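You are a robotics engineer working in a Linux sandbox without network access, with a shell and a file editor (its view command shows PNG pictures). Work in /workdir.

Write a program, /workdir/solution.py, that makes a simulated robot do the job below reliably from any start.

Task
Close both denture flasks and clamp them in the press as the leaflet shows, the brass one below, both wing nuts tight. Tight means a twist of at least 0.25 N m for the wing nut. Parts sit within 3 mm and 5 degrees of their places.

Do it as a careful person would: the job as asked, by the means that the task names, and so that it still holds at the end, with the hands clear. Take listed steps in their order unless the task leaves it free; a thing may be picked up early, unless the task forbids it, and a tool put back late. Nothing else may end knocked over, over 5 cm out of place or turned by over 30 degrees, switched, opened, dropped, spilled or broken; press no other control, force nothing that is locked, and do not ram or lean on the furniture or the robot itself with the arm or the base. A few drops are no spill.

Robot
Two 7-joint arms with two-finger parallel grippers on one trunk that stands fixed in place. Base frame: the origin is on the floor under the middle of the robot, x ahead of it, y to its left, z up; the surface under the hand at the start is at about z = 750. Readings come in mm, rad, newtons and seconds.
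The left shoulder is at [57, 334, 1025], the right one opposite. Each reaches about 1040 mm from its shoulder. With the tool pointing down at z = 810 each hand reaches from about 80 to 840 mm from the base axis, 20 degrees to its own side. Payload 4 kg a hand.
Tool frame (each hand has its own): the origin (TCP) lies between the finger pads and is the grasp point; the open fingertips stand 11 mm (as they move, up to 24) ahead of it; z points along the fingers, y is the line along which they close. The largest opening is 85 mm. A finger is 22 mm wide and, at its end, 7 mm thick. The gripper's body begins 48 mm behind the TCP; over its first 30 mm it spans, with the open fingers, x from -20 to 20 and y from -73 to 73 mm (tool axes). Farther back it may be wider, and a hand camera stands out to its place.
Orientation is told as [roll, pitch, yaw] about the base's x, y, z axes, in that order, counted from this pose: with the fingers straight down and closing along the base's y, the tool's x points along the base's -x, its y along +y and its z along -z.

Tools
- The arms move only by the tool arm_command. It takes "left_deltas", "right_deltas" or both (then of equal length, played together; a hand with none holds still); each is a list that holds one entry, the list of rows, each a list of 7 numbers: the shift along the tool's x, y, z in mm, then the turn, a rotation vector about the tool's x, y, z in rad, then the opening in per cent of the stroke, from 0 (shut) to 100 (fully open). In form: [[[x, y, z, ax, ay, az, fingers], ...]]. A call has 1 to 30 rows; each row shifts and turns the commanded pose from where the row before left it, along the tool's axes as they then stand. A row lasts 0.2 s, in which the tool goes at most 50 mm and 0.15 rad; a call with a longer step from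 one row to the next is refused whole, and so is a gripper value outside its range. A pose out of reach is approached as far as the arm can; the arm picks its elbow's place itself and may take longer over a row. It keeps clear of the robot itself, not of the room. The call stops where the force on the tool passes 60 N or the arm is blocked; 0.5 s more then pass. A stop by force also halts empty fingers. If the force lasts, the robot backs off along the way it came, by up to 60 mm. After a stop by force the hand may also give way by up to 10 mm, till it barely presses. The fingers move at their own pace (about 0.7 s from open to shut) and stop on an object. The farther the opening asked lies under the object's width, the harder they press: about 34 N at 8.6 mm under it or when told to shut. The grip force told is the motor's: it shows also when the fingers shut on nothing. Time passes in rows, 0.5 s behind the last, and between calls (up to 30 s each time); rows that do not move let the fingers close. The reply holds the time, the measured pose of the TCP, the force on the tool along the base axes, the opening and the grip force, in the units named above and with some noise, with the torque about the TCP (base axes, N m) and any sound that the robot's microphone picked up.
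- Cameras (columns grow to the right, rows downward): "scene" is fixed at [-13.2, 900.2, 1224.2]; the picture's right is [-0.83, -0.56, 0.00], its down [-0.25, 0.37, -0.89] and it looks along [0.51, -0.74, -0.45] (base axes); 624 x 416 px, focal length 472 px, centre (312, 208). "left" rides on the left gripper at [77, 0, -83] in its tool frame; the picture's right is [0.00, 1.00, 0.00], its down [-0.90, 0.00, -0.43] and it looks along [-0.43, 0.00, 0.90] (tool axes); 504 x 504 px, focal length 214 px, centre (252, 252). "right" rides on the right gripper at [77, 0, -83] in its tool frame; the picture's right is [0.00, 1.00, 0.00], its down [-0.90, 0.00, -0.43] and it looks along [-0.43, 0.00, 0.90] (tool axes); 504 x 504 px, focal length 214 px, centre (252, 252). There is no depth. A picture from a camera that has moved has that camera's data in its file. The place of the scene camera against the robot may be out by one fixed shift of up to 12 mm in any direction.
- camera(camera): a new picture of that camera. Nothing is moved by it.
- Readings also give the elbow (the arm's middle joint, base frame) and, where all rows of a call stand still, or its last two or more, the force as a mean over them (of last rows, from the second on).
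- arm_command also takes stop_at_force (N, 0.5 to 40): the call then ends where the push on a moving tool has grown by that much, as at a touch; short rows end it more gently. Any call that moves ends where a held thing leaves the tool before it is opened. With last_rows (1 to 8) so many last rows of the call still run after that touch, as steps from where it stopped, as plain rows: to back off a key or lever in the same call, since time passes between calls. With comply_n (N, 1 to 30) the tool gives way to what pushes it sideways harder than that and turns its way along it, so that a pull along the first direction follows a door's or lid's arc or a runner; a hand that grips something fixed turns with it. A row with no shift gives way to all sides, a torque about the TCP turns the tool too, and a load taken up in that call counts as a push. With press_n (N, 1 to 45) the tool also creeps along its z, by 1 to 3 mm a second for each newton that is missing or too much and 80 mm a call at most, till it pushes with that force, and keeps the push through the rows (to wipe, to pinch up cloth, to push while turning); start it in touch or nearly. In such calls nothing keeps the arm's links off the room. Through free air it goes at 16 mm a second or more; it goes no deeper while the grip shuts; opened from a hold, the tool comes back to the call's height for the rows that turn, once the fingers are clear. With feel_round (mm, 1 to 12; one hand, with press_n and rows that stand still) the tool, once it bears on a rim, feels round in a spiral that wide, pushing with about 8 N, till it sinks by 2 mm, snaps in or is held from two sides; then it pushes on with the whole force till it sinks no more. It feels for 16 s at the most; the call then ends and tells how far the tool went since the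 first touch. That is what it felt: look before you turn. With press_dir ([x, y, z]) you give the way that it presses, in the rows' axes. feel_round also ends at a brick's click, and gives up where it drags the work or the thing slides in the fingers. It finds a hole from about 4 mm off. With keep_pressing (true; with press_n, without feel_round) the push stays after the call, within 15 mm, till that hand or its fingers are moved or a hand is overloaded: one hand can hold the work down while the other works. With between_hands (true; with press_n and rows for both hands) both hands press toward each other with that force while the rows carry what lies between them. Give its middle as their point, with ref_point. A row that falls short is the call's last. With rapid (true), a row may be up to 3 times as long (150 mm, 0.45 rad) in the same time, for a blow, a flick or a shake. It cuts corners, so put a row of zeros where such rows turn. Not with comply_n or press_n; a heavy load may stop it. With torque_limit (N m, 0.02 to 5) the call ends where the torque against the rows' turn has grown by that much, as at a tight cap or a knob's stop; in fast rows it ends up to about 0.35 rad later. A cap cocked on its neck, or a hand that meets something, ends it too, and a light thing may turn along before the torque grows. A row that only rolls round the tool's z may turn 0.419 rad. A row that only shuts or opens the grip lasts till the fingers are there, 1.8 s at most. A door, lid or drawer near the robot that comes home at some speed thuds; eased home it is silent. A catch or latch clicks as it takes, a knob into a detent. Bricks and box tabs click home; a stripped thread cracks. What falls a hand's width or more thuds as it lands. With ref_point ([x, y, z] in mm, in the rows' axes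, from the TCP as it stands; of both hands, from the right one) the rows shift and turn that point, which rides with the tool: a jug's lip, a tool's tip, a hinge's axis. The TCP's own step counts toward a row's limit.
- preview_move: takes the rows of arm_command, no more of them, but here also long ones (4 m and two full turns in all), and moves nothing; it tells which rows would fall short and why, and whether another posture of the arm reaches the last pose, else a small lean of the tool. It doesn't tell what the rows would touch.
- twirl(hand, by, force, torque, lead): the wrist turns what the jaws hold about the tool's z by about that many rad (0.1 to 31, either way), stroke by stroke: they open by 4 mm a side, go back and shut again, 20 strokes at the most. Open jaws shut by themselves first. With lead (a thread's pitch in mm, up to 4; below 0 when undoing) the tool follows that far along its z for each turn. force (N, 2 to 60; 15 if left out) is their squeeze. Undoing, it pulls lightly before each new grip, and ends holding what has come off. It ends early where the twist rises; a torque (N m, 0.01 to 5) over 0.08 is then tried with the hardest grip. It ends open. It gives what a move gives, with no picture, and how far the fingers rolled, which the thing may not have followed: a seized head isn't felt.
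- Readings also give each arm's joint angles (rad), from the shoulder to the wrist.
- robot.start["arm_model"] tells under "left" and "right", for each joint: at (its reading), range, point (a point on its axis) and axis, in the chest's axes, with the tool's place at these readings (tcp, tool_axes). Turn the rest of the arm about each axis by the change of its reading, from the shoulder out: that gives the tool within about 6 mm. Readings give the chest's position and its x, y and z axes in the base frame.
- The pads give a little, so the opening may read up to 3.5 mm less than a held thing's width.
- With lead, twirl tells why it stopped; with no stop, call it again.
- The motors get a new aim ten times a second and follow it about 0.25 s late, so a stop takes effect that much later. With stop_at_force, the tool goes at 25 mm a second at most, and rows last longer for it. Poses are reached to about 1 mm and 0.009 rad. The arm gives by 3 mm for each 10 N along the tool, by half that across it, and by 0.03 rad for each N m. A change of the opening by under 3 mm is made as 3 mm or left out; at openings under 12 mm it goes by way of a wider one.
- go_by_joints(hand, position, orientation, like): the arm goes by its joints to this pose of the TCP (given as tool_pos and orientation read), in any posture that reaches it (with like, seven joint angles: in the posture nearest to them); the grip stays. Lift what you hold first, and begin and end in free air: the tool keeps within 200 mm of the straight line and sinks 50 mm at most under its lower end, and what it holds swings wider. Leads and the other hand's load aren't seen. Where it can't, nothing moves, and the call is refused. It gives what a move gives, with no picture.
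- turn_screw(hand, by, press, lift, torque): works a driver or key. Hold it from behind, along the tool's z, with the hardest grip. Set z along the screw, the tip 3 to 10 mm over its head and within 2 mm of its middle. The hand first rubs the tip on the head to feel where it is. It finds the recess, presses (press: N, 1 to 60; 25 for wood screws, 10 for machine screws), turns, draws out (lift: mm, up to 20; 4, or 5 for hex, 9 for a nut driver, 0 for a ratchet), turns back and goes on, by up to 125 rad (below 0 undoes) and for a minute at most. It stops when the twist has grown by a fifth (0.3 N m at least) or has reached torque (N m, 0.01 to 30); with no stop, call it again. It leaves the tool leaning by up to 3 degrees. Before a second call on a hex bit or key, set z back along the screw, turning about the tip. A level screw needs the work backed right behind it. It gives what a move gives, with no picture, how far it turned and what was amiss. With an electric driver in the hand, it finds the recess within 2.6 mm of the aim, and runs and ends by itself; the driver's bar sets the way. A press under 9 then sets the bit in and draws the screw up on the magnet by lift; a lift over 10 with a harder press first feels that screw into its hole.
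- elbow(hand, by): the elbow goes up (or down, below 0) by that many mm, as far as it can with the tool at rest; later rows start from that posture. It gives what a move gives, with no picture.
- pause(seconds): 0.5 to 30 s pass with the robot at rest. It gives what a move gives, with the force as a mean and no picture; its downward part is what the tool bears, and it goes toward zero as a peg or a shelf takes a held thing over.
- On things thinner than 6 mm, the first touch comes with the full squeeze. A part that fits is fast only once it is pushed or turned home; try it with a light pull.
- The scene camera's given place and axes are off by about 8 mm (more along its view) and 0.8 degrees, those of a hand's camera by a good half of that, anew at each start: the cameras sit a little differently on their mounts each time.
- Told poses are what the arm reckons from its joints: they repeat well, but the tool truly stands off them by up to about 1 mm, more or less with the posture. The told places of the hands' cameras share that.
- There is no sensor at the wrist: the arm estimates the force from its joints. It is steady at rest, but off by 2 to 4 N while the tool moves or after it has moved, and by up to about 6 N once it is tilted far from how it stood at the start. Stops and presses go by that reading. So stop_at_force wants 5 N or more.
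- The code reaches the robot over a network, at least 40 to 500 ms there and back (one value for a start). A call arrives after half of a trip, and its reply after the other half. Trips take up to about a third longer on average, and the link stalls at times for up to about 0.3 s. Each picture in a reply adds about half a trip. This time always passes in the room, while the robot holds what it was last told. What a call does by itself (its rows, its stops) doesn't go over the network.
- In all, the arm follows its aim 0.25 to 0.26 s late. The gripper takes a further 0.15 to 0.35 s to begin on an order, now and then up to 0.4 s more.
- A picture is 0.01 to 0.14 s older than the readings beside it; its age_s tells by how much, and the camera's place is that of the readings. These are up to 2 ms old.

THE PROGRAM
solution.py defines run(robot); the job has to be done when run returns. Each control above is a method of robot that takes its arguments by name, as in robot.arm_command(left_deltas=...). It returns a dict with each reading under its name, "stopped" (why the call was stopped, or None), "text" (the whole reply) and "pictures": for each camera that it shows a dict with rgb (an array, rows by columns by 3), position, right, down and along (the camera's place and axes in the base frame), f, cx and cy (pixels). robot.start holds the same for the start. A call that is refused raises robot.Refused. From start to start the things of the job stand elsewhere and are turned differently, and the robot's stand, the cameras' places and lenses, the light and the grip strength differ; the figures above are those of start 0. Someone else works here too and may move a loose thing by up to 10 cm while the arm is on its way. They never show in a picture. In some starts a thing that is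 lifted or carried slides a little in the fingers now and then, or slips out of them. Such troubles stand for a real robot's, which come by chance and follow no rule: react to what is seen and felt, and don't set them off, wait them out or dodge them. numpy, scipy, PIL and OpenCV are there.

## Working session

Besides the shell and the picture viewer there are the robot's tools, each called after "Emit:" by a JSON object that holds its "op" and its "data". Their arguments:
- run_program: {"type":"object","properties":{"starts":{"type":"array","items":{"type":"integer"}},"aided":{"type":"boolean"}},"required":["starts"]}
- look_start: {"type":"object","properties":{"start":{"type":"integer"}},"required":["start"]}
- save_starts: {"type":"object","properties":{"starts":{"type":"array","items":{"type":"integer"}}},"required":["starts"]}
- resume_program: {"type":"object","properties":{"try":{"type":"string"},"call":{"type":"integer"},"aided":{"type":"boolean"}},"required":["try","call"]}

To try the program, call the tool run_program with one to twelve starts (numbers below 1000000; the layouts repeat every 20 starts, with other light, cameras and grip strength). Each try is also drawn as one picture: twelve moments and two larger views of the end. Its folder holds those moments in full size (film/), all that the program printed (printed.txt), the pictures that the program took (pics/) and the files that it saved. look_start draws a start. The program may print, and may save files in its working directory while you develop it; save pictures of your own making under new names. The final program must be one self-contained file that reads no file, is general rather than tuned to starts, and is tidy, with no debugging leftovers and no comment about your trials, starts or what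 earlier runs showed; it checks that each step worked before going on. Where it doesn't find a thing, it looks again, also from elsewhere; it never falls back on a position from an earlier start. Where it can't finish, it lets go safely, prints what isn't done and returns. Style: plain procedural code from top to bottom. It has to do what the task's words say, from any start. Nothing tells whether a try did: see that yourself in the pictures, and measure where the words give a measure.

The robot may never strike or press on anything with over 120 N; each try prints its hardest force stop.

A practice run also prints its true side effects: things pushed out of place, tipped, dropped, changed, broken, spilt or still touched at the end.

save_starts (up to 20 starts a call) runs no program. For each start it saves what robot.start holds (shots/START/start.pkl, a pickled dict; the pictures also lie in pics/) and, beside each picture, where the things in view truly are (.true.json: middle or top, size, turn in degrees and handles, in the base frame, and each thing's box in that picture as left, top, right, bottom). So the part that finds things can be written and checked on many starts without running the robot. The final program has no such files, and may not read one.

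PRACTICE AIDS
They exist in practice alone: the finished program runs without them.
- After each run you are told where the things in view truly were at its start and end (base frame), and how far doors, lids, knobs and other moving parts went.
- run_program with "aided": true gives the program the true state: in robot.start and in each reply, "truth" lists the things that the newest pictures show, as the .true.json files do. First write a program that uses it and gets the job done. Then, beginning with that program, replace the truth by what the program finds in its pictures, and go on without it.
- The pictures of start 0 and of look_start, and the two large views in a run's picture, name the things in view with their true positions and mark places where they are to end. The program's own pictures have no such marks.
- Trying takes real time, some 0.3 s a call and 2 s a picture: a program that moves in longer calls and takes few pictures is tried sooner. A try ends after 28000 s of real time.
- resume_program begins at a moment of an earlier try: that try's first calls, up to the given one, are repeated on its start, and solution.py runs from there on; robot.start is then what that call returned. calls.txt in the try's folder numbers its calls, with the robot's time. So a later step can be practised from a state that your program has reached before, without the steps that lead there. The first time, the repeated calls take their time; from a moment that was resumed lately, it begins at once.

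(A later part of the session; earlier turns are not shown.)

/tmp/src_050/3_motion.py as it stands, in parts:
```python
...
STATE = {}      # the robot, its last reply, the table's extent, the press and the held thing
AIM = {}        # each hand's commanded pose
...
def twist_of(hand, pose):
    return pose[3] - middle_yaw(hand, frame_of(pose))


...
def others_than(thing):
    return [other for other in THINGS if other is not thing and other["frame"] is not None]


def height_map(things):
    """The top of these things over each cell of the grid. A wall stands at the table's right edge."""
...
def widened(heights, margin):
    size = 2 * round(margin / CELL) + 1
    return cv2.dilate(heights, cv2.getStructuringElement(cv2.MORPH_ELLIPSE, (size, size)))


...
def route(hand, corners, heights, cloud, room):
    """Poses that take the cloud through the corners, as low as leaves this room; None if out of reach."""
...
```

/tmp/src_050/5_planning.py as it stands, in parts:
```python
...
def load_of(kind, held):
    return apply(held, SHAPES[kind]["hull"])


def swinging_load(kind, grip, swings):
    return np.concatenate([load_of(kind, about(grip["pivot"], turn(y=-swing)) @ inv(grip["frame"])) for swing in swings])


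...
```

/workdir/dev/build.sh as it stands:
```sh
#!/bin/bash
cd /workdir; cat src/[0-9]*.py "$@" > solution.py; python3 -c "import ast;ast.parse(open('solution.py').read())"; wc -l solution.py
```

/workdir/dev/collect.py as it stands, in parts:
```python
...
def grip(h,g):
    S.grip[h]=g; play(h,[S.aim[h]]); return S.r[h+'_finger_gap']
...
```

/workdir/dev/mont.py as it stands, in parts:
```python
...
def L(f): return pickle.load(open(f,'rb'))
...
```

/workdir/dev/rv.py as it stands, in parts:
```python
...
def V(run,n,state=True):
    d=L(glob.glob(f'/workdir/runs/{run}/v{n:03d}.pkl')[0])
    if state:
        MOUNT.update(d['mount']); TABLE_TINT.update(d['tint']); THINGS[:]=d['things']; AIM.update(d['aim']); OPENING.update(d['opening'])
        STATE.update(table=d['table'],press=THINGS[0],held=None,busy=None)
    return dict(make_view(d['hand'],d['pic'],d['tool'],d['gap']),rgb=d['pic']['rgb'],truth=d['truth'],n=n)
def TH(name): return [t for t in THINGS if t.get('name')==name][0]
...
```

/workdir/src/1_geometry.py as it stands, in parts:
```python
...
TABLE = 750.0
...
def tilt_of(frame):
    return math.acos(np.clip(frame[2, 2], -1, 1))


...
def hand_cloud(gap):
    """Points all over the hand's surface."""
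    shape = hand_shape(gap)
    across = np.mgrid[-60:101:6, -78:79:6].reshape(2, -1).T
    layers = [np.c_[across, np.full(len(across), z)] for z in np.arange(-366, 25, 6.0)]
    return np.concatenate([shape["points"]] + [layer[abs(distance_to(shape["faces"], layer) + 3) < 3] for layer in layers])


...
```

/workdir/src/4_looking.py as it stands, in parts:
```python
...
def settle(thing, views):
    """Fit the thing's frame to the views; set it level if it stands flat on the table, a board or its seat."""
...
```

```bash
cd /workdir; awk '/== second nut/{f=1} f' runs/049_start63/log.txt | grep -v "refit\|twist_nut\|stop {'torq\|out_of\|let_go" | cut -c1-160 | head -40
```

```text
[720] inspect == second nut v85 ok s0.59 m0.60 err[ 0. -0.  0.] y1 t0/0 cpu4
[720] choose left cost0.6 w21 pick[332.  162.  778.7   1.8   0.    0. ] put[442.4  47.  961.7   1.5   0.   -0. ] 
[737] settle v86 s0.59 err[0.1 0.  0. ] y1 t0/0 
[744] see_held v87 s0.64/0.66 gap20.7 fz-2.4 slid[ 0.2  0.1 -0.1] rot[ 0.3 -0.2  0.2] err[ 0.1 -0.1  0. ] y0 t0/0 z25.0 
[746]    stop {} stopped in row 7 (left hand): the held thing left the tool; the commanded pose is now the measured one
[746] TROUBLE it has slipped out of the fingers v87 ['hover_over', 'travel', 'go_clear', 'move', 'command', 'lose']
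[773] inspect == second nut v91 ok s0.58 m0.58 err[1.3 0.  1. ] y-1 t88/90 cpu14
[773] choose none 
[773] choose right cost-7.0 w49 pick[359.1 157.9 774.4   0.1   0.   -0.4] put[301.7 162.1 774.8  -2.4  -0.3   0.3] 
[796] settle v92 s0.58 err[ 1.2 -0.1  0.8] y0 t89/90 
[803] see_held v93 s0.51/0.51 gap49.3 fz-0.9 slid[0.8 0.2 1.1] rot[ 0.1  0.1 -1. ] err[ 1.2 -0.2  0.7] y0 t89/90 z35.5 
[823] see_held v94 s0.46/0.45 gap48.7 fz1.4 slid[1.  0.6 1.5] rot[ 0.1  0.3 -1.1] err[ 2.1 -0.7  0.2] y0 t87/87 z37.4 
[840] MOVED wing nut [[299.0, 161.0, 788.0], [445.0, 179.0, 938.0], [359.0, 159.0, 785.0], [359.0, 158.0, 760.0], [332.0, 162.0, 788.0], [332.0, 162.0, 763.0], 
[845] inspect == second nut v96 ok s0.55 m0.55 err[ 0.3 -0.5  0.5] y-0 t90/90 cpu5
[845] choose none 
[845] choose right cost-7.0 w49 pick[293.7 156.  774.2  -2.4   0.2  -0.2] put[308.6 171.5 779.9  -0.8  -0.6  -0.6] 
[862] settle v97 s0.47 err[ 0.7 -0.6  0.7] y-1 t89/90 
[870] see_held v98 s0.50/0.50 gap48.4 fz0.3 slid[0.7 0.4 1.1] rot[ 0.  -0.4 -0.8] err[ 1.9 -0.9  0.5] y0 t89/90 z34.2 
[876] TROUBLE right hand out of reach, approached as far as the arm can v98 ['set_aside', 'hover_over', 'travel', 'go_clear', 'move', 'command']
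[885]    stop {} stopped in row 18 (right hand): the held thing left the tool; the commanded pose is now the measured one
[885]     heard thud
[885] TROUBLE it has slipped out of the fingers v98 ['travel', 'rest', 'go_clear', 'move', 'command', 'lose']
[930] take_stock second nut err[-0.5 -3.5  4. ] y-4 t5/167 
[930] look_again err[ 0.5 -0.4 -0. ] y0 t0/0 cpu9
[941] inspect == second nut v107 ok s0.45 m0.38 err[ 0.6 -3.6  9.7] y-0 t16/167 
[941] choose right cost0.6 w21 pick[ 422.6 -283.9  791.8   -4.7   -0.1    0.3] put[443.5  46.6 961.7  -4.2   0.   -0. ] 
[950] settle v108 s0.45 err[ 0.9 -4.  12. ] y-1 t17/167 
[957] see_held v109 s0.33/0.39 gap20.7 fz-0.6 slid[-2.2  0.3 -0.6] rot[-0.1  0.1  2.7] err[ 2.8 -1.4 12. ] y-11 t17/159 z42.5 
[968] see_held v110 s0.18/0.18 gap20.4 fz9.6 slid[-2.2  0.3 -0.6] rot[-0.1  0.1  2.7] err[-1.7  4.6  7.6] y-34 t1/117 z204.6 
[971]    stop {'stop_at_force': 9} stopped in row 5 (right hand): the force on the tool changed by as much as was asked; the commanded pose now l
[971] see_held v111 s0.14/0.33 gap20.4 fz0.9 slid[ 4.5  0.2 -2. ] rot[-0.2  4.6  2.5] err[-3.4 10.8  1.8] y-74 t5/96 z203.9 
[977]    stop {'press_n': 8, 'feel_round': 3, 'press_dir': [-0.003999989333341868, -0.015999189347703335, 0.9998640037652866]} stopped in row 2 (right hand): it
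[977] see_held v112 s0.31/0.16 gap20.4 fz1.6 slid[ 5.   0.1 -2. ] rot[-0.3  4.5  2.8] err[-4.3 11.3  1.8] y-78 t4/95 z185.8 
[977] sits_on False [-5.  -4.8  2.8] y-0.3 t3.9 
[980] see_held v113 s0.31/0.31 gap20.4 fz-0.9 slid[ 4.8  0.1 -2. ] rot[-0.3  4.5  1.9] err[-3.9 11.   1. ] y-77 t4/95 z197.0 
[982] see_held v114 s0.35/0.20 gap20.4 fz-0.5 slid[ 4.8 -0.1 -2. ] rot[-0.3  4.5  1.9] err[-3.7 11.3  0.3] y-88 t0/91 z196.3 
[985]    stop {'stop_at_force': 9} stopped in row 7 (right hand): the force on the tool changed by as much as was asked; the commanded pose now l
[985] see_held v115 s0.26/0.28 gap20.4 fz1.4 slid[ 4.9 -0.2 -1.9] rot[-0.4  4.5  1.5] err[-3.7 11.   0.8] y-88 t0/91 z183.8 
[996]    stop {'press_n': 8, 'feel_round': 3, 'press_dir': [0.07792093205630145, 0.001993917754683397, 0.9969575480628374]} stopped in row 2 (right hand): it sa
[996] see_held v116 s0.29/0.31 gap20.4 fz1.6 slid[ 4.6 -0.7 -2. ] rot[-0.5  4.5 -0.1] err[-4.3 10.7  0.8] y-85 t1/92 z171.8 
```

```bash
cd /workdir; dev/build.sh dev/harness.py; python3 -c "import ast;ast.parse(open('solution.py').read())"; du -sh runs; df -h . | tail -1
```

```text
1799 solution.py
8.8G	runs
/dev/vda        252G   11G   71G  13% /
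```

Emit:
{"op": "run_program", "data": {"starts": [100,101,102,103,104,105,106,107,108,109,113,114], "aided": true}}

```text
start 100: the program ran to its end; ended at 1047 s after 464 calls; force stops 0; side effects: none; picture: runs/051_start100/film.png
truly, at the start (base frame, mm): flask press middle [455.0, 115.0, 843.0], turned -90.0 degrees; brass flask bottom middle [317.0, 453.0, 778.0], turned -89.0 degrees; brass flask ring middle [574.0, 505.0, 772.0], turned -12.0 degrees; brass flask lid middle [461.0, 315.0, 766.0], turned 17.0 degrees; alloy flask bottom middle [295.0, 126.0, 770.0], turned -40.0 degrees; alloy flask ring middle [279.0, -65.0, 775.0], turned -3.0 degrees; alloy flask lid middle [525.0, -237.0, 766.0], turned -108.0 degrees; pressure bar middle [314.0, -260.0, 770.0], turned 114.0 degrees; press spring middle [380.0, 562.0, 761.0], turned 32.0 degrees; press spring middle [566.0, 44.0, 761.0], turned 133.0 degrees; wing nut middle [297.0, 557.0, 759.0], turned 12.0 degrees; wing nut middle [362.0, 246.0, 771.0], turned -69.0 degrees; right flask board middle [412.0, -157.0, 758.0], turned -93.0 degrees; left flask board middle [403.0, 385.0, 760.0], turned -89.0 degrees; flask press leaflet middle [739.0, 103.0, 883.0], turned -91.0 degrees
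truly, at the end (base frame, mm): flask press middle [455.0, 115.0, 843.0], turned -90.0 degrees; brass flask bottom middle [455.0, 115.0, 786.0], turned -90.0 degrees; brass flask ring middle [456.0, 115.0, 807.0], turned -90.0 degrees; brass flask lid middle [455.0, 115.0, 826.0], turned 90.0 degrees; alloy flask bottom middle [456.0, 115.0, 848.0], turned -90.0 degrees; alloy flask ring middle [455.0, 115.0, 869.0], turned -90.0 degrees; alloy flask lid middle [455.0, 115.0, 888.0], turned -90.0 degrees; pressure bar middle [455.0, 115.0, 896.0], turned -90.0 degrees; press spring middle [455.0, 48.0, 913.0], turned 39.0 degrees; press spring middle [455.0, 181.0, 913.0], turned 137.0 degrees; wing nut middle [455.0, 49.0, 937.0], turned 128.0 degrees; wing nut middle [455.0, 181.0, 937.0], turned -7.0 degrees; left flask board middle [403.0, 385.0, 760.0], turned -89.0 degrees; right flask board middle [412.0, -157.0, 758.0], turned -93.0 degrees
Both flasks are clamped in the press and both nuts are tight.

start 101: the program ran to its end; ended at 1027 s after 429 calls; force stops 0; side effects: none; picture: runs/051_start101/film.png
truly, at the start (base frame, mm): flask press middle [516.0, 96.0, 843.0], turned -85.0 degrees; brass flask bottom middle [314.0, 481.0, 778.0], turned 165.0 degrees; brass flask ring middle [522.0, 508.0, 775.0], turned 38.0 degrees; brass flask lid middle [528.0, 271.0, 766.0], turned 90.0 degrees; alloy flask bottom middle [307.0, -132.0, 778.0], turned -170.0 degrees; alloy flask ring middle [521.0, -155.0, 775.0], turned -156.0 degrees; alloy flask lid middle [503.0, -335.0, 766.0], turned -66.0 degrees; pressure bar middle [330.0, -341.0, 766.0], turned -108.0 degrees; press spring middle [408.0, 229.0, 760.0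], turned 175.0 degrees; press spring middle [348.0, 58.0, 761.0], turned -125.0 degrees; wing nut middle [362.0, 352.0, 771.0], turned -170.0 degrees; wing nut middle [327.0, 213.0, 763.0], turned -58.0 degrees; left flask board middle [455.0, 390.0, 760.0], turned -90.0 degrees; flask press leaflet middle [757.0, 139.0, 883.0], turned -88.0 degrees; right flask board middle [458.0, -196.0, 758.0], turned -87.0 degrees
truly, at the end (base frame, mm): flask press middle [516.0, 96.0, 843.0], turned -85.0 degrees; brass flask bottom middle [516.0, 95.0, 786.0], turned -85.0 degrees; brass flask ring middle [516.0, 95.0, 807.0], turned -85.0 degrees; brass flask lid middle [516.0, 95.0, 826.0], turned 96.0 degrees; alloy flask bottom middle [516.0, 95.0, 848.0], turned -84.0 degrees; alloy flask ring middle [516.0, 95.0, 869.0], turned 96.0 degrees; alloy flask lid middle [516.0, 96.0, 888.0], turned 96.0 degrees; pressure bar middle [516.0, 95.0, 896.0], turned -85.0 degrees; press spring middle [522.0, 29.0, 913.0], turned 161.0 degrees; press spring middle [509.0, 161.0, 913.0], turned -143.0 degrees; wing nut middle [522.0, 30.0, 936.0], turned 97.0 degrees; wing nut middle [509.0, 161.0, 937.0], turned 43.0 degrees; left flask board middle [455.0, 390.0, 760.0], turned -90.0 degrees; right flask board middle [458.0, -196.0, 758.0], turned -87.0 degrees
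Both flasks are clamped in the press and both nuts are tight.

start 102: the program ran to its end; ended at 960 s after 429 calls; force stops 0; side effects: none; picture: runs/051_start102/film.png
truly, at the start (base frame, mm): flask press middle [588.0, 64.0, 843.0], turned -99.0 degrees; brass flask bottom middle [332.0, 472.0, 778.0], turned -167.0 degrees; brass flask ring middle [571.0, 419.0, 775.0], turned -94.0 degrees; brass flask lid middle [570.0, 278.0, 766.0], turned -94.0 degrees; alloy flask bottom middle [381.0, -170.0, 778.0], turned 58.0 degrees; alloy flask ring middle [571.0, -119.0, 775.0], turned -34.0 degrees; alloy flask lid middle [586.0, -288.0, 766.0], turned 175.0 degrees; pressure bar middle [389.0, -338.0, 767.0], turned 81.0 degrees; press spring middle [746.0, 407.0, 761.0], turned 39.0 degrees; press spring middle [579.0, 182.0, 760.0], turned 170.0 degrees; wing nut middle [445.0, 121.0, 763.0], turned 85.0 degrees; wing nut middle [445.0, 31.0, 763.0], turned 112.0 degrees; left flask board middle [482.0, 355.0, 760.0], turned -94.0 degrees; right flask board middle [505.0, -210.0, 758.0], turned -90.0 degrees
truly, at the end (base frame, mm): flask press middle [588.0, 64.0, 843.0], turned -99.0 degrees; brass flask bottom middle [588.0, 63.0, 786.0], turned -99.0 degrees; brass flask ring middle [588.0, 63.0, 807.0], turned -99.0 degrees; brass flask lid middle [589.0, 63.0, 826.0], turned -99.0 degrees; alloy flask bottom middle [588.0, 63.0, 848.0], turned -99.0 degrees; alloy flask ring middle [588.0, 63.0, 869.0], turned -99.0 degrees; alloy flask lid middle [588.0, 63.0, 888.0], turned -99.0 degrees; pressure bar middle [588.0, 63.0, 896.0], turned -99.0 degrees; press spring middle [598.0, 128.0, 913.0], turned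 19.0 degrees; press spring middle [578.0, -1.0, 912.0], turned 57.0 degrees; wing nut middle [598.0, 129.0, 937.0], turned -127.0 degrees; wing nut middle [578.0, -2.0, 936.0], turned -52.0 degrees; left flask board middle [482.0, 355.0, 760.0], turned -94.0 degrees; right flask board middle [505.0, -210.0, 758.0], turned -90.0 degrees
Both flasks are clamped in the press and both nuts are tight.

start 103: the program ran to its end; ended at 979 s after 457 calls; force stops 0; side effects: none; picture: runs/051_start103/film.png
truly, at the start (base frame, mm): flask press middle [443.0, 113.0, 843.0], turned -91.0 degrees; brass flask bottom middle [277.0, 523.0, 778.0], turned 38.0 degrees; brass flask ring middle [589.0, 470.0, 772.0], turned -22.0 degrees; brass flask lid middle [499.0, 320.0, 766.0], turned -90.0 degrees; alloy flask bottom middle [297.0, -65.0, 778.0], turned 15.0 degrees; alloy flask ring middle [472.0, -113.0, 775.0], turned 105.0 degrees; alloy flask lid middle [539.0, -292.0, 765.0], turned -60.0 degrees; pressure bar middle [399.0, -291.0, 763.0], turned 93.0 degrees; press spring middle [332.0, 216.0, 761.0], turned -87.0 degrees; press spring middle [320.0, 53.0, 761.0], turned 10.0 degrees; wing nut middle [332.0, 162.0, 763.0], turned 101.0 degrees; wing nut middle [422.0, 583.0, 763.0], turned -84.0 degrees; right flask board middle [400.0, -145.0, 758.0], turned -91.0 degrees; left flask board middle [405.0, 390.0, 760.0], turned -90.0 degrees; flask press leaflet middle [729.0, 132.0, 883.0], turned -92.0 degrees
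truly, at the end (base frame, mm): flask press middle [443.0, 113.0, 843.0], turned -91.0 degrees; brass flask bottom middle [443.0, 113.0, 786.0], turned -92.0 degrees; brass flask ring middle [444.0, 113.0, 807.0], turned -91.0 degrees; brass flask lid middle [444.0, 113.0, 826.0], turned -91.0 degrees; alloy flask bottom middle [444.0, 113.0, 848.0], turned -91.0 degrees; alloy flask ring middle [444.0, 113.0, 869.0], turned 88.0 degrees; alloy flask lid middle [444.0, 113.0, 888.0], turned -92.0 degrees; pressure bar middle [444.0, 113.0, 896.0], turned -91.0 degrees; press spring middle [442.0, 47.0, 913.0], turned -99.0 degrees; press spring middle [445.0, 178.0, 913.0], turned 8.0 degrees; wing nut middle [442.0, 47.0, 937.0], turned 12.0 degrees; wing nut middle [445.0, 179.0, 937.0], turned 22.0 degrees; left flask board middle [405.0, 390.0, 760.0], turned -90.0 degrees; right flask board middle [400.0, -145.0, 758.0], turned -91.0 degrees; flask press leaflet middle [729.0, 132.0, 883.0], turned -92.0 degrees
brass lid: it has been moved
Both flasks are clamped in the press and both nuts are tight.

start 104: the program ran to its end; ended at 925 s after 414 calls; force stops 0; side effects: none; picture: runs/051_start104/film.png
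truly, at the start (base frame, mm): flask press middle [464.0, 102.0, 843.0], turned -97.0 degrees; brass flask bottom middle [281.0, 246.0, 778.0], turned -109.0 degrees; brass flask ring middle [579.0, 486.0, 774.0], turned -102.0 degrees; brass flask lid middle [472.0, 292.0, 766.0], turned 0.0 degrees; alloy flask bottom middle [299.0, 12.0, 775.0], turned 90.0 degrees; alloy flask ring middle [532.0, -115.0, 775.0], turned 3.0 degrees; alloy flask lid middle [519.0, -290.0, 766.0], turned 76.0 degrees; pressure bar middle [328.0, -224.0, 770.0], turned 123.0 degrees; press spring middle [479.0, 420.0, 769.0], turned 132.0 degrees; press spring middle [571.0, 134.0, 761.0], turned -133.0 degrees; wing nut middle [248.0, 91.0, 763.0], turned -157.0 degrees; wing nut middle [350.0, 560.0, 763.0], turned -159.0 degrees; right flask board middle [400.0, -167.0, 758.0], turned -94.0 degrees; left flask board middle [405.0, 390.0, 760.0], turned -90.0 degrees; flask press leaflet middle [711.0, 147.0, 883.0], turned -89.0 degrees
truly, at the end (base frame, mm): flask press middle [464.0, 102.0, 843.0], turned -97.0 degrees; brass flask bottom middle [464.0, 102.0, 786.0], turned -97.0 degrees; brass flask ring middle [465.0, 102.0, 807.0], turned -97.0 degrees; brass flask lid middle [465.0, 101.0, 826.0], turned 83.0 degrees; alloy flask bottom middle [464.0, 101.0, 848.0], turned -97.0 degrees; alloy flask ring middle [464.0, 102.0, 869.0], turned 83.0 degrees; alloy flask lid middle [464.0, 102.0, 888.0], turned 83.0 degrees; pressure bar middle [464.0, 102.0, 896.0], turned -97.0 degrees; press spring middle [472.0, 168.0, 913.0], turned 106.0 degrees; press spring middle [457.0, 37.0, 913.0], turned -149.0 degrees; wing nut middle [456.0, 37.0, 937.0], turned -5.0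 degrees; wing nut middle [472.0, 168.0, 937.0], turned 146.0 degrees; left flask board middle [405.0, 390.0, 760.0], turned -90.0 degrees; right flask board middle [400.0, -167.0, 758.0], turned -94.0 degrees; flask press leaflet middle [711.0, 147.0, 883.0], turned -89.0 degrees
Both flasks are clamped in the press and both nuts are tight.

start 105: the program ran to its end; ended at 1024 s after 455 calls; force stops 0; side effects: none; picture: runs/051_start105/film.png
truly, at the start (base frame, mm): flask press middle [633.0, 61.0, 843.0], turned -102.0 degrees; brass flask bottom middle [485.0, 443.0, 778.0], turned 36.0 degrees; brass flask ring middle [668.0, 506.0, 772.0], turned 70.0 degrees; brass flask lid middle [617.0, 236.0, 766.0], turned 82.0 degrees; alloy flask bottom middle [458.0, -180.0, 778.0], turned -85.0 degrees; alloy flask ring middle [610.0, -157.0, 775.0], turned -104.0 degrees; alloy flask lid middle [653.0, -352.0, 766.0], turned 109.0 degrees; pressure bar middle [472.0, -347.0, 768.0], turned -108.0 degrees; press spring middle [682.0, 370.0, 769.0], turned 104.0 degrees; press spring middle [359.0, 309.0, 761.0], turned -149.0 degrees; wing nut middle [501.0, 66.0, 763.0], turned 147.0 degrees; wing nut middle [411.0, 232.0, 771.0], turned -130.0 degrees; left flask board middle [556.0, 345.0, 760.0], turned -93.0 degrees; right flask board middle [547.0, -243.0, 758.0], turned -85.0 degrees
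truly, at the end (base frame, mm): flask press middle [634.0, 61.0, 843.0], turned -102.0 degrees; brass flask bottom middle [634.0, 62.0, 786.0], turned -102.0 degrees; brass flask ring middle [634.0, 61.0, 807.0], turned -102.0 degrees; brass flask lid middle [633.0, 61.0, 826.0], turned 78.0 degrees; alloy flask bottom middle [633.0, 61.0, 848.0], turned -102.0 degrees; alloy flask ring middle [633.0, 61.0, 869.0], turned -102.0 degrees; alloy flask lid middle [633.0, 60.0, 888.0], turned 78.0 degrees; pressure bar middle [634.0, 61.0, 896.0], turned 78.0 degrees; press spring middle [648.0, 126.0, 913.0], turned 110.0 degrees; press spring middle [620.0, -4.0, 912.0], turned -161.0 degrees; wing nut middle [647.0, 126.0, 937.0], turned -146.0 degrees; wing nut middle [620.0, -3.0, 936.0], turned -87.0 degrees; left flask board middle [556.0, 345.0, 760.0], turned -93.0 degrees; right flask board middle [547.0, -243.0, 758.0], turned -85.0 degrees
first nut: it is stuck
Both flasks are clamped in the press and both nuts are tight.

start 106: the program ran to its end; ended at 630 s after 230 calls; force stops 0; side effects: none; picture: runs/051_start106/film.png
truly, at the start (base frame, mm): flask press middle [582.0, 105.0, 843.0], turned -97.0 degrees; brass flask bottom middle [343.0, 421.0, 778.0], turned -17.0 degrees; brass flask ring middle [599.0, 493.0, 775.0], turned -172.0 degrees; brass flask lid middle [581.0, 309.0, 766.0], turned 144.0 degrees; alloy flask bottom middle [388.0, -60.0, 778.0], turned -47.0 degrees; alloy flask ring middle [613.0, -83.0, 775.0], turned 75.0 degrees; alloy flask lid middle [651.0, -299.0, 766.0], turned 158.0 degrees; pressure bar middle [369.0, -229.0, 764.0], turned 92.0 degrees; press spring middle [354.0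, 192.0, 761.0], turned -159.0 degrees; press spring middle [469.0, 109.0, 761.0], turned -1.0 degrees; wing nut middle [333.0, 66.0, 763.0], turned -72.0 degrees; wing nut middle [340.0, 289.0, 771.0], turned 162.0 degrees; left flask board middle [480.0, 396.0, 760.0], turned -93.0 degrees; right flask board middle [505.0, -171.0, 758.0], turned -89.0 degrees; flask press leaflet middle [822.0, 98.0, 883.0], turned -84.0 degrees
truly, at the end (base frame, mm): flask press middle [582.0, 105.0, 843.0], turned -97.0 degrees; brass flask bottom middle [582.0, 105.0, 786.0], turned -97.0 degrees; brass flask ring middle [583.0, 104.0, 807.0], turned 83.0 degrees; brass flask lid middle [583.0, 104.0, 826.0], turned -97.0 degrees; alloy flask bottom middle [583.0, 103.0, 848.0], turned -97.0 degrees; alloy flask ring middle [579.0, 173.0, 827.0], turned -9.0 degrees; alloy flask lid middle [651.0, -299.0, 766.0], turned 158.0 degrees; pressure bar middle [369.0, -229.0, 764.0], turned 92.0 degrees; press spring middle [354.0, 192.0, 761.0], turned -159.0 degrees; press spring middle [469.0, 109.0, 761.0], turned -1.0 degrees; wing nut middle [333.0, 66.0, 763.0], turned -72.0 degrees; wing nut middle [340.0, 289.0, 771.0], turned 162.0 degrees; left flask board middle [480.0, 396.0, 760.0], turned -93.0 degrees; right flask board middle [505.0, -171.0, 758.0], turned -89.0 degrees
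brass lid: it has slipped out of the fingers
alloy ring: it has slipped out of the fingers
Stopped: the alloy ring was not found. Not done: alloy ring, alloy lid, bar, first spring, second spring, first nut, second nut, tightening

start 107: the program ran to its end; ended at 1089 s after 434 calls; force stops 0; side effects: none; picture: runs/051_start107/film.png
truly, at the start (base frame, mm): flask press middle [475.0, 129.0, 843.0], turned -79.0 degrees; brass flask bottom middle [349.0, 593.0, 775.0], turned 102.0 degrees; brass flask ring middle [534.0, 543.0, 775.0], turned 102.0 degrees; brass flask lid middle [523.0, 360.0, 766.0], turned 143.0 degrees; alloy flask bottom middle [317.0, -319.0, 778.0], turned 100.0 degrees; alloy flask ring middle [541.0, -114.0, 775.0], turned -90.0 degrees; alloy flask lid middle [556.0, -317.0, 766.0], turned -132.0 degrees; pressure bar middle [430.0, -310.0, 767.0], turned 98.0 degrees; press spring middle [337.0, 460.0, 769.0], turned -76.0 degrees; press spring middle [352.0, 79.0, 761.0], turned 61.0 degrees; wing nut middle [326.0, 153.0, 763.0], turned -130.0 degrees; wing nut middle [347.0, 295.0, 771.0], turned 65.0 degrees; right flask board middle [457.0, -184.0, 758.0], turned -90.0 degrees; left flask board middle [465.0, 429.0, 760.0], turned -91.0 degrees; flask press leaflet middle [785.0, 104.0, 883.0], turned -92.0 degrees
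truly, at the end (base frame, mm): flask press middle [475.0, 129.0, 843.0], turned -79.0 degrees; brass flask bottom middle [476.0, 129.0, 786.0], turned -80.0 degrees; brass flask ring middle [476.0, 129.0, 807.0], turned 100.0 degrees; brass flask lid middle [476.0, 129.0, 826.0], turned 100.0 degrees; alloy flask bottom middle [476.0, 128.0, 848.0], turned -79.0 degrees; alloy flask ring middle [476.0, 129.0, 869.0], turned -80.0 degrees; alloy flask lid middle [476.0, 129.0, 888.0], turned -80.0 degrees; pressure bar middle [475.0, 129.0, 896.0], turned 101.0 degrees; press spring middle [463.0, 193.0, 913.0], turned -79.0 degrees; press spring middle [487.0, 64.0, 913.0], turned 47.0 degrees; wing nut middle [463.0, 194.0, 937.0], turned -41.0 degrees; wing nut middle [487.0, 64.0, 937.0], turned 157.0 degrees; left flask board middle [465.0, 429.0, 760.0], turned -91.0 degrees; right flask board middle [457.0, -184.0, 758.0], turned -90.0 degrees
Both flasks are clamped in the press and both nuts are tight.

start 108: the program ran to its end; ended at 1070 s after 450 calls; force stops 0; side effects: none; picture: runs/051_start108/film.png
truly, at the start (base frame, mm): flask press middle [495.0, 111.0, 843.0], turned -88.0 degrees; brass flask bottom middle [346.0, 448.0, 778.0], turned 71.0 degrees; brass flask ring middle [499.0, 411.0, 775.0], turned 85.0 degrees; brass flask lid middle [487.0, 273.0, 766.0], turned -69.0 degrees; alloy flask bottom middle [297.0, -89.0, 778.0], turned 76.0 degrees; alloy flask ring middle [505.0, -147.0, 775.0], turned -89.0 degrees; alloy flask lid middle [566.0, -296.0, 764.0], turned 114.0 degrees; pressure bar middle [405.0, -294.0, 765.0], turned -79.0 degrees; press spring middle [392.0, 598.0, 761.0],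 turned -145.0 degrees; press spring middle [329.0, 276.0, 769.0], turned 149.0 degrees; wing nut middle [243.0, 131.0, 763.0], turned -74.0 degrees; wing nut middle [302.0, 329.0, 771.0], turned -136.0 degrees; left flask board middle [405.0, 390.0, 760.0], turned -90.0 degrees; right flask board middle [419.0, -144.0, 758.0], turned -89.0 degrees; flask press leaflet middle [744.0, 110.0, 883.0], turned -93.0 degrees
truly, at the end (base frame, mm): flask press middle [495.0, 111.0, 843.0], turned -88.0 degrees; brass flask bottom middle [495.0, 111.0, 786.0], turned -88.0 degrees; brass flask ring middle [496.0, 111.0, 807.0], turned 92.0 degrees; brass flask lid middle [496.0, 111.0, 826.0], turned -88.0 degrees; alloy flask bottom middle [495.0, 110.0, 848.0], turned -88.0 degrees; alloy flask ring middle [495.0, 111.0, 869.0], turned -88.0 degrees; alloy flask lid middle [496.0, 111.0, 888.0], turned 92.0 degrees; pressure bar middle [494.0, 111.0, 896.0], turned 92.0 degrees; press spring middle [496.0, 44.0, 913.0], turned -137.0 degrees; press spring middle [493.0, 177.0, 913.0], turned 140.0 degrees; wing nut middle [493.0, 177.0, 937.0], turned -6.0 degrees; wing nut middle [497.0, 45.0, 937.0], turned 33.0 degrees; left flask board middle [405.0, 390.0, 760.0], turned -90.0 degrees; right flask board middle [419.0, -144.0, 758.0], turned -89.0 degrees
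Both flasks are clamped in the press and both nuts are tight.

start 109: the program ran to its end; ended at 1291 s after 519 calls; force stops 0; side effects: none; picture: runs/051_start109/film.png
truly, at the start (base frame, mm): flask press middle [493.0, -24.0, 843.0], turned -83.0 degrees; brass flask bottom middle [363.0, 345.0, 778.0], turned -54.0 degrees; brass flask ring middle [587.0, 354.0, 775.0], turned -55.0 degrees; brass flask lid middle [570.0, 192.0, 766.0], turned 25.0 degrees; alloy flask bottom middle [321.0, -40.0, 770.0], turned 51.0 degrees; alloy flask ring middle [332.0, -268.0, 775.0], turned 70.0 degrees; alloy flask lid middle [602.0, -382.0, 766.0], turned 110.0 degrees; pressure bar middle [357.0, -494.0, 766.0], turned -60.0 degrees; press spring middle [476.0, 175.0, 769.0], turned -167.0 degrees; press spring middle [625.0, -88.0, 761.0], turned 179.0 degrees; wing nut middle [298.0, 82.0, 763.0], turned 71.0 degrees; wing nut middle [270.0, 195.0, 763.0], turned 115.0 degrees; left flask board middle [455.0, 240.0, 760.0], turned -90.0 degrees; right flask board middle [444.0, -343.0, 758.0], turned -87.0 degrees; flask press leaflet middle [760.0, -30.0, 883.0], turned -89.0 degrees
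truly, at the end (base frame, mm): flask press middle [493.0, -24.0, 843.0], turned -83.0 degrees; brass flask bottom middle [494.0, -25.0, 786.0], turned -83.0 degrees; brass flask ring middle [494.0, -25.0, 807.0], turned -83.0 degrees; brass flask lid middle [493.0, -25.0, 826.0], turned 97.0 degrees; alloy flask bottom middle [494.0, -25.0, 848.0], turned -83.0 degrees; alloy flask ring middle [494.0, -25.0, 869.0], turned 97.0 degrees; alloy flask lid middle [494.0, -25.0, 888.0], turned 97.0 degrees; pressure bar middle [494.0, -25.0, 896.0], turned -83.0 degrees; press spring middle [485.0, 40.0, 913.0], turned -170.0 degrees; press spring middle [501.0, -91.0, 912.0], turned 175.0 degrees; wing nut middle [501.0, -90.0, 936.0], turned -24.0 degrees; wing nut middle [485.0, 41.0, 937.0], turned 101.0 degrees; right flask board middle [444.0, -343.0, 758.0], turned -87.0 degrees; left flask board middle [455.0, 240.0, 760.0], turned -90.0 degrees
alloy lid: it has slipped out of the fingers
bar: it has slipped out of the fingers
bar: it has slipped out of the fingers
bar: it has slipped out of the fingers
Both flasks are clamped in the press and both nuts are tight.

start 113: the program ran to its end; ended at 1113 s after 454 calls; force stops 0; side effects: none; picture: runs/051_start113/film.png
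truly, at the start (base frame, mm): flask press middle [591.0, 84.0, 843.0], turned -87.0 degrees; brass flask bottom middle [463.0, 481.0, 778.0], turned 83.0 degrees; brass flask ring middle [657.0, 557.0, 772.0], turned -74.0 degrees; brass flask lid middle [589.0, 274.0, 766.0], turned -2.0 degrees; alloy flask bottom middle [444.0, -123.0, 778.0], turned -91.0 degrees; alloy flask ring middle [598.0, -116.0, 775.0], turned -71.0 degrees; alloy flask lid middle [552.0, -352.0, 764.0], turned 148.0 degrees; pressure bar middle [371.0, -288.0, 764.0], turned -79.0 degrees; press spring middle [709.0, 357.0, 769.0], turned 141.0 degrees; press spring middle [447.0, 127.0, 761.0], turned -119.0 degrees; wing nut middle [366.0, 359.0, 763.0], turned 65.0 degrees; wing nut middle [465.0, 79.0, 763.0], turned -170.0 degrees; left flask board middle [555.0, 390.0, 760.0], turned -90.0 degrees; right flask board middle [527.0, -195.0, 758.0], turned -91.0 degrees
truly, at the end (base frame, mm): flask press middle [592.0, 84.0, 843.0], turned -87.0 degrees; brass flask bottom middle [592.0, 84.0, 786.0], turned -87.0 degrees; brass flask ring middle [592.0, 84.0, 807.0], turned -87.0 degrees; brass flask lid middle [593.0, 84.0, 826.0], turned 93.0 degrees; alloy flask bottom middle [592.0, 84.0, 848.0], turned -87.0 degrees; alloy flask ring middle [592.0, 84.0, 869.0], turned 93.0 degrees; alloy flask lid middle [592.0, 84.0, 888.0], turned -87.0 degrees; pressure bar middle [591.0, 83.0, 896.0], turned -87.0 degrees; press spring middle [595.0, 17.0, 912.0], turned 154.0 degrees; press spring middle [589.0, 149.0, 913.0], turned -111.0 degrees; wing nut middle [595.0, 18.0, 936.0], turned -109.0 degrees; wing nut middle [588.0, 150.0, 937.0], turned 45.0 degrees; left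 flask board middle [555.0, 390.0, 760.0], turned -90.0 degrees; right flask board middle [527.0, -195.0, 758.0], turned -91.0 degrees
Both flasks are clamped in the press and both nuts are tight.

start 114: the program ran to its end; ended at 1363 s after 603 calls; force stops 0; side effects: none; picture: runs/051_start114/film.png
truly, at the start (base frame, mm): flask press middle [583.0, 55.0, 843.0], turned -90.0 degrees; brass flask bottom middle [424.0, 103.0, 770.0], turned -9.0 degrees; brass flask ring middle [681.0, 408.0, 774.0], turned 81.0 degrees; brass flask lid middle [580.0, 241.0, 766.0], turned -32.0 degrees; alloy flask bottom middle [347.0, -121.0, 778.0], turned 5.0 degrees; alloy flask ring middle [485.0, -116.0, 775.0], turned -91.0 degrees; alloy flask lid middle [615.0, -301.0, 766.0], turned -103.0 degrees; pressure bar middle [372.0, -286.0, 768.0], turned -97.0 degrees; press spring middle [638.0, 534.0, 761.0], turned 97.0 degrees; press spring middle [369.0, 503.0, 760.0], turned -176.0 degrees; wing nut middle [409.0, 412.0, 771.0], turned 112.0 degrees; wing nut middle [344.0, -4.0, 763.0], turned 151.0 degrees; left flask board middle [505.0, 340.0, 760.0], turned -90.0 degrees; right flask board middle [508.0, -193.0, 758.0], turned -92.0 degrees; flask press leaflet middle [797.0, 48.0, 883.0], turned -89.0 degrees
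truly, at the end (base frame, mm): flask press middle [583.0, 55.0, 843.0], turned -90.0 degrees; brass flask bottom middle [584.0, 55.0, 786.0], turned -90.0 degrees; brass flask ring middle [584.0, 55.0, 807.0], turned -90.0 degrees; brass flask lid middle [583.0, 55.0, 826.0], turned -90.0 degrees; alloy flask bottom middle [583.0, 55.0, 848.0], turned -90.0 degrees; alloy flask ring middle [583.0, 55.0, 869.0], turned -90.0 degrees; alloy flask lid middle [583.0, 55.0, 888.0], turned -89.0 degrees; pressure bar middle [583.0, 56.0, 896.0], turned 90.0 degrees; press spring middle [583.0, 120.0, 913.0], turned 90.0 degrees; press spring middle [583.0, -11.0, 913.0], turned 17.0 degrees; wing nut middle [583.0, 121.0, 937.0], turned 124.0 degrees; wing nut middle [583.0, -11.0, 937.0], turned 174.0 degrees; left flask board middle [505.0, 340.0, 760.0], turned -90.0 degrees; right flask board middle [508.0, -193.0, 758.0], turned -92.0 degrees
first nut: it has slipped out of the fingers
first nut: it has slipped out of the fingers
first nut: it has slipped out of the fingers
second nut: it has slipped out of the fingers
second nut: stopped in row 4 (right hand): the arm was blocked (upper arm on something outside)
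Both flasks are clamped in the press and both nuts are tight.
```

```bash
cd /workdir; awk '/== alloy ring/{f=1} f' runs/051_start106/log.txt | grep -v "refit\|let_go" | cut -c1-170 | head -16; echo; awk '/== second nut/{f=1} f' runs/051_start114/log.txt | grep -v "refit\|twist_nut\|let_go\|MOVED" | cut -c1-190 | head -24; ls runs/051_start106/film
```

```text
[336] inspect == alloy ring v47 ok s0.77 m0.60 err[ 0.9 -0.4  0. ] y-0 t0/0 
[336] choose left cost1.1 w24 pick[565.7 -70.4 793.1   1.3   0.    0. ] put[632.   99.5 887.1   4.6   0.   -0. ] 
[343] settle v48 s0.75 err[ 0.9 -0.4  0. ] y-0 t0/0 
[350] see_held v49 s0.75/0.75 gap24.1 fz-2.7 slid[-0.4 -0.1 -0.9] rot[ 0.5 -0.4  0.2] err[ 0.6 -0.2  0.4] y-0 t0/0 z33.4 
[361]    stop {} stopped in row 22 (left hand): the held thing left the tool; the commanded pose is now the measured one
[361] TROUBLE it has slipped out of the fingers v49 ['hover_over', 'travel', 'go_clear', 'move', 'command', 'lose']
[365] out_of_posture left [0.258, 0.843, -0.326, 0.885, 0.246, 1.449, -1.965] 
[382] see_in_press False m0.41 
[382] inspect == alloy ring v51 FAIL s0.08 m0.13 err[  3.3 -67.5  42. ] y-88 t0/63 cpu8
[396] inspect == alloy ring v53 FAIL s0.02 m0.15 err[  2.4 -67.9 -60. ] y9 t0/63 cpu7
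[410] see_in_press False m0.17 
[410] inspect == alloy ring v55 FAIL s0.07 m0.18 err[  3.3 -67.5  42. ] y-88 t0/63 cpu8
[454] take_stock alloy ring ?; alloy lid err[ 0.3  0.5 -1.7] y-0 t1/0; bar err[ 0.4  0.3 -0.1] y0 t3/0; first spring err[-0.2  0.7  0. ] t1/0; second spring err[ 0.8 -0.5
[454] look_again err[-0.3 -0.1 -0. ] y-0 t0/0 cpu14
[479] see_in_press False m0.43 
[479] inspect == alloy ring v64 FAIL s0.03 m0.16 err[  2.7 -68.1  42. ] y-88 t0/63 cpu9

[870] inspect == second nut v110 ok s0.49 m0.49 err[-0.7 -0.1  0.4] y0 t123/124 
[870] choose none 
[870] choose left cost-5.5 w49 pick[454.5  20.4 772.9  -0.1  -0.   -0.1] put[393.8  13.8 775.1   0.8  -0.4   0.4] 
[881] settle v111 s0.53 err[-0.5 -0.2  0.3] y-0 t123/124 
[888] see_held v112 s0.52/0.55 gap49.3 fz-2.8 slid[-0.7  0.3  0.6] rot[ 0.3 -0.1 -1.5] err[-0.1 -0.4  0.1] y1 t123/122 z42.3 
[894]    stop {} stopped in row 19 (left hand): the held thing left the tool; the commanded pose is now the measured one
[894] TROUBLE it has slipped out of the fingers v112 ['hover_over', 'travel', 'go_clear', 'move', 'command', 'lose']
[921] inspect == second nut v116 ok s0.48 m0.47 err[-0.2 -0.2  0.4] y-0 t122/124 cpu12
[921] choose none 
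[921] choose left cost-5.5 w49 pick[435.6  66.1 773.    1.2  -0.1   0. ] put[430.   58.7 775.1   1.6   0.5   0. ] 
[928] settle v117 s0.47 err[-0.2 -0.2  0.4] y-0 t123/124 
[935] see_held v118 s0.55/0.54 gap49.3 fz0.1 slid[ 0.2  0.1 -0.1] rot[-0.   0.3  0.1] err[-0.4  0.2  0.3] y-0 t123/123 z41.4 
[939] see_held v119 s0.55/0.54 gap49.3 fz-0.7 slid[-1.  -0.1 -0.2] rot[-0.1 -0.1  0.3] err[0.  0.4 1.2] y-0 t86/87 z39.2 
[956] inspect == second nut v121 ok s0.48 m0.47 err[-0.4 -0.8  0.8] y0 t88/90 
[956] choose none 
[956] choose right cost-7.0 w49 pick[426.5  69.6 774.8  -1.6  -0.2  -0. ] put[430.   43.  777.   -1.6   1.    0. ] 
[971] settle v122 s0.49 err[-0.  -1.   0.6] y1 t90/90 
[978] see_held v123 s0.61/0.62 gap48.4 fz-1.5 slid[ 0.6  0.3 -0.5] rot[ 0.1 -0.4 -0.2] err[ 1.  -0.5  0.6] y0 t90/90 z34.6 
[983]    ELBOW [436.2, -485.2, 1131.0]
[983] see_held v124 s0.63/0.63 gap48.4 fz0.4 slid[ 2.3  0.1 -0.4] rot[ 0.1 -0.6  0. ] err[-0.1  0.3  0.9] y-1 t18/18 z34.5 
[984]    ELBOW [436.8, -484.9, 1130.9]
[986]    stop {'stop_at_force': 9} stopped in row 5 (right hand): the arm was blocked (upper arm on something outside); the commanded pose is now
[986]    ELBOW [439.0, -483.0, 1125.9]
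[987]    ELBOW [438.1, -483.0, 1130.0]
00_0s.png
01_31s.png
02_50s.png
03_78s.png
04_138s.png
05_180s.png
06_217s.png
07_276s.png
08_343s.png
09_427s.png
10_508s.png
11_630s.png
```

View /workdir/runs/051_start106/film.png

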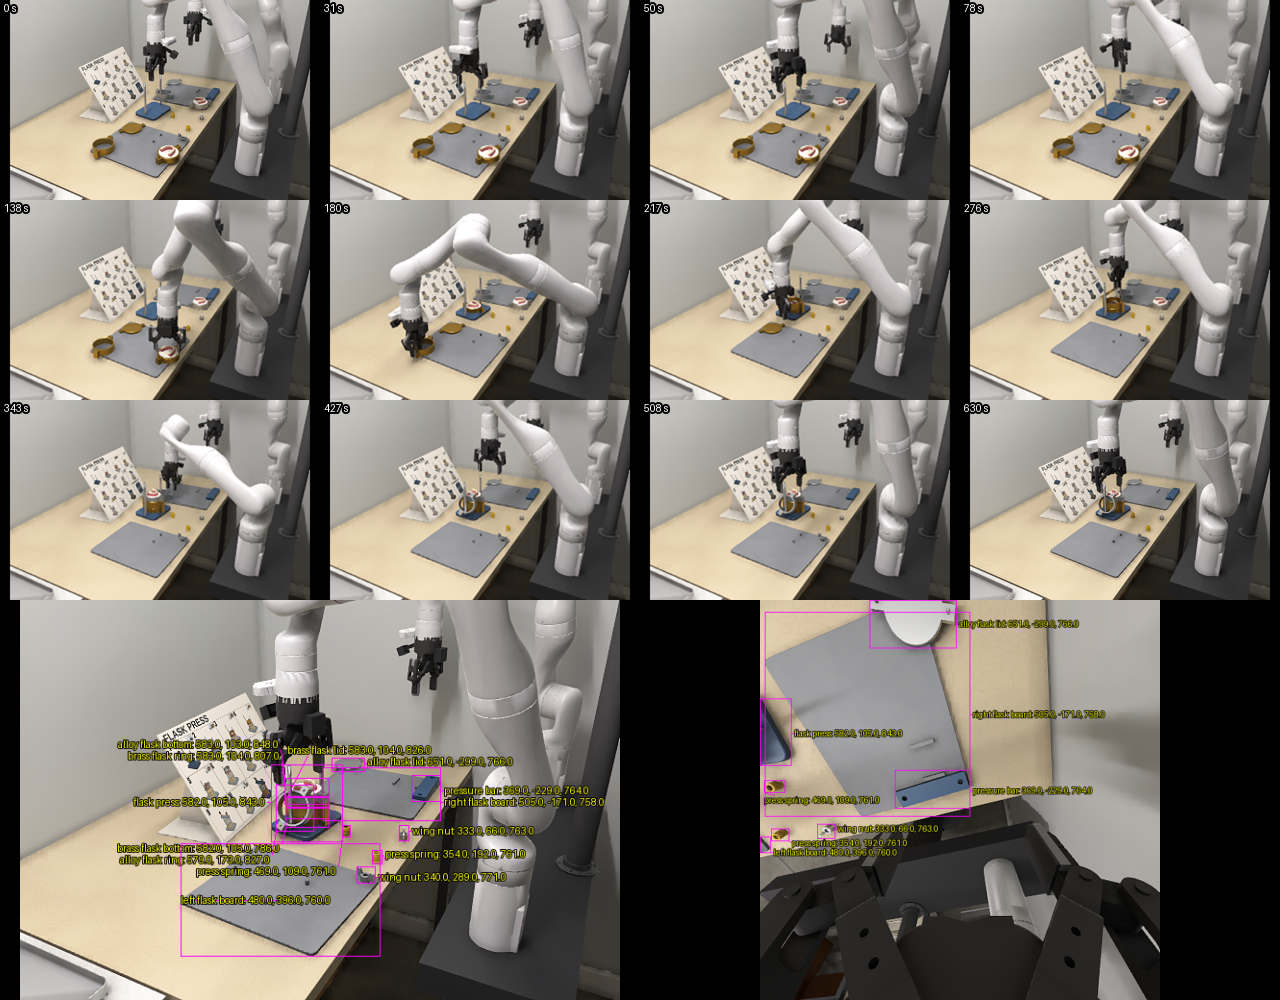

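```bash
cd /workdir; tail -4 runs/051_start106/log.txt | cut -c1-200; tail -3 runs/051_start106/calls.txt | cut -c1-200; cat > /tmp/t.py <<'E'
exec(open('/workdir/dev/rv.py').read())
import re
def cands(hand,start,goal,heights,cloud,room):
    ways=[[start,goal]]; press=STATE['press']['frame']
    for end in (start,goal):
        if norm(end[:2]-press[:2,3])<130: ways+=[[start,end-np.r_[a*press[:3,1],0,0,0],goal] for a in (140,190)]
    return [route(hand,w,heights,cloud,room) for w in ways]
for r in sorted(glob.glob('runs/051*')):
    r=r[5:]; txt=open(f'runs/{r}/log.txt').read()
    for m in re.finditer(r'inspect == (\w+ (?:bottom|ring|lid)) v\d+ ok.*\n.*choose (\w+) .*\n.*settle.*\n(?:.*stop.*\n)?.*see_held v(\d+).*\n.*see_held v(\d+)',txt):
        a=L(f'runs/{r}/v{int(m[3]):03d}.pkl'); hand=m[2]; V(r,int(m[4])); t=TH(m[1]); goal=AIM[hand]; start=a['aim'][hand]
        load=load_of(t['kind'],t['held']); grip=t['grip']
        if grip['by_ear'] and (tilt_of(t['held']@grip['frame'])>.07 or t['colour']=='brass'): load=swinging_load(t['kind'],grip,(0,.5,1,1.5))
        H=widened(np.maximum(height_map(others_than(t)),TABLE+45),12)
        cs=cands(hand,start,goal,H,np.r_[hand_cloud(grip['width']),load],10)
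        best=min((c for c in cs if c),key=lambda p:np.mean(p,0)[2]+np.max(p,0)[2]+len(p),default=None)
        if best is None or np.max(best,0)[2]-goal[2]>25: print(r,m[1],hand,f'goal{goal[2]:.0f} tw{twist_of(hand,start):.1f},{twist_of(hand,goal):.1f}',*[('*' if c is best else '')+(f'({np.max(c,0)[2]:.0f} n{len(c)})' if c else '-') for c in cs])
E
python3 /tmp/t.py
```

```text
[591] take_stock alloy ring ?; alloy lid err[ 0.   0.4 -2. ] y-0 t1/0; bar err[1.1 0.5 1. ] y1 t1/0; first spring err[ 0.5  1.  -0. ] t3/0; second spring err[-0.1  1.1 -0. ] t1/0; first nut err[ 0.6 -
[591] look_again err[-0.3  0.3  0. ] y-0 t0/0 cpu14
[616] see_in_press False m0.45 
[616] inspect == alloy ring v82 FAIL s0.08 m0.15 err[  2.7 -67.7  42. ] y-88 t0/63 cpu8
228 627.4 s go_by_joints
229 628.6 s arm_command
230 629.5 s go_by_joints
051_start100 brass bottom left goal838 tw-0.6,0.3 (990 n29) (923 n38) *(923 n42)
051_start100 brass ring left goal853 tw-0.2,-0.7 *(980 n34) (981 n49) (982 n54)
051_start100 brass lid left goal976 tw-0.8,1.0 (1083 n17) *(1067 n33) (1067 n40)
051_start100 alloy lid right goal934 tw-0.1,-0.5 *(972 n30) (972 n46) (972 n52)
051_start101 brass bottom left goal837 tw-1.2,1.7 (989 n34) *(924 n42) (924 n46)
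051_start101 brass ring left goal852 tw0.6,-0.6 (980 n35) (980 n47) *(907 n52)
051_start102 brass bottom left goal838 tw-0.7,1.4 (990 n37) *(924 n42) (924 n45)
051_start102 brass lid left goal976 tw0.5,0.7 (1083 n18) (1063 n30) *(1026 n35)
051_start102 alloy ring left goal914 tw0.5,-0.8 (980 n14) (980 n27) *(969 n33)
051_start103 brass bottom left goal838 tw-0.5,-1.5 (989 n35) *(924 n43) (925 n47)
051_start103 brass ring left goal853 tw-0.2,-0.7 *(980 n33) (981 n48) (981 n54)
051_start103 brass lid left goal976 tw0.4,0.9 *(1049 n21) (1067 n36) (1067 n42)
051_start103 alloy lid right goal935 tw1.0,-0.6 *(974 n35) (975 n51) (975 n57)
051_start104 brass bottom left goal838 tw-1.8,-1.6 (990 n19) *(925 n23) (925 n26)
051_start104 brass ring left goal853 tw-1.6,-0.8 (979 n31) (980 n45) *(981 n51)
051_start104 brass lid left goal976 tw-1.0,0.8 (1083 n17) *(1067 n29) (1067 n35)
051_start104 alloy ring right goal915 tw0.1,1.1 *(980 n21) (980 n37) (980 n43)
051_start104 alloy lid right goal934 tw0.1,-0.6 *(971 n33) (971 n49) (971 n55)
051_start105 brass bottom left goal838 tw1.7,0.0 (990 n32) *(924 n39) (924 n42)
051_start105 brass lid left goal976 tw0.5,0.7 (1067 n15) (1026 n30) *(1018 n36)
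051_start105 alloy lid right goal932 tw0.8,-0.5 *(970 n33) (971 n49) (971 n56)
051_start106 brass bottom left goal838 tw-1.1,-1.7 (990 n31) *(924 n36) (925 n39)
051_start107 brass bottom left goal838 tw0.5,-1.4 (989 n38) (989 n49) *(925 n54)
051_start107 brass ring left goal853 tw-1.3,-0.6 *(980 n32) (981 n48) (981 n54)
051_start108 brass bottom left goal838 tw0.4,-1.5 (989 n30) *(924 n41) (925 n45)
051_start108 brass ring left goal854 tw-1.4,-0.7 (981 n27) (929 n37) *(902 n42)
051_start108 alloy lid right goal934 tw0.8,-0.4 *(971 n34) (971 n49) (971 n55)
051_start109 brass bottom left goal838 tw0.4,0.6 (990 n31) (923 n41) *(923 n46)
051_start109 brass ring left goal853 tw-0.7,-0.4 *(980 n32) (981 n48) (981 n54)
051_start109 brass lid left goal976 tw-0.4,1.3 *(1083 n20) (1083 n39) (1083 n46)
051_start109 alloy lid right goal935 tw0.8,-0.1 *(973 n31) (975 n48) (976 n54)
051_start113 brass bottom left goal836 tw0.6,-1.5 (988 n33) *(924 n43) (924 n47)
051_start113 brass ring left goal854 tw-1.3,-0.7 (982 n41) (982 n54) *(930 n59)
051_start113 brass lid left goal976 tw-1.0,0.9 (1063 n19) *(1067 n30) (1067 n35)
051_start113 alloy ring left goal915 tw-0.0,2.5 (980 n31) (981 n42) *(981 n46)
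051_start114 brass bottom left goal838 tw1.8,0.3 (988 n17) *(924 n28) (924 n32)
051_start114 brass ring left goal854 tw1.8,-0.7 (1013 n33) (981 n44) *(981 n48)
051_start114 alloy bottom left goal899 tw0.7,-1.5 (989 n23) *(924 n30) (925 n34)
051_start114 alloy lid right goal933 tw0.1,-0.3 *(971 n29) (972 n44) (972 n51)
```

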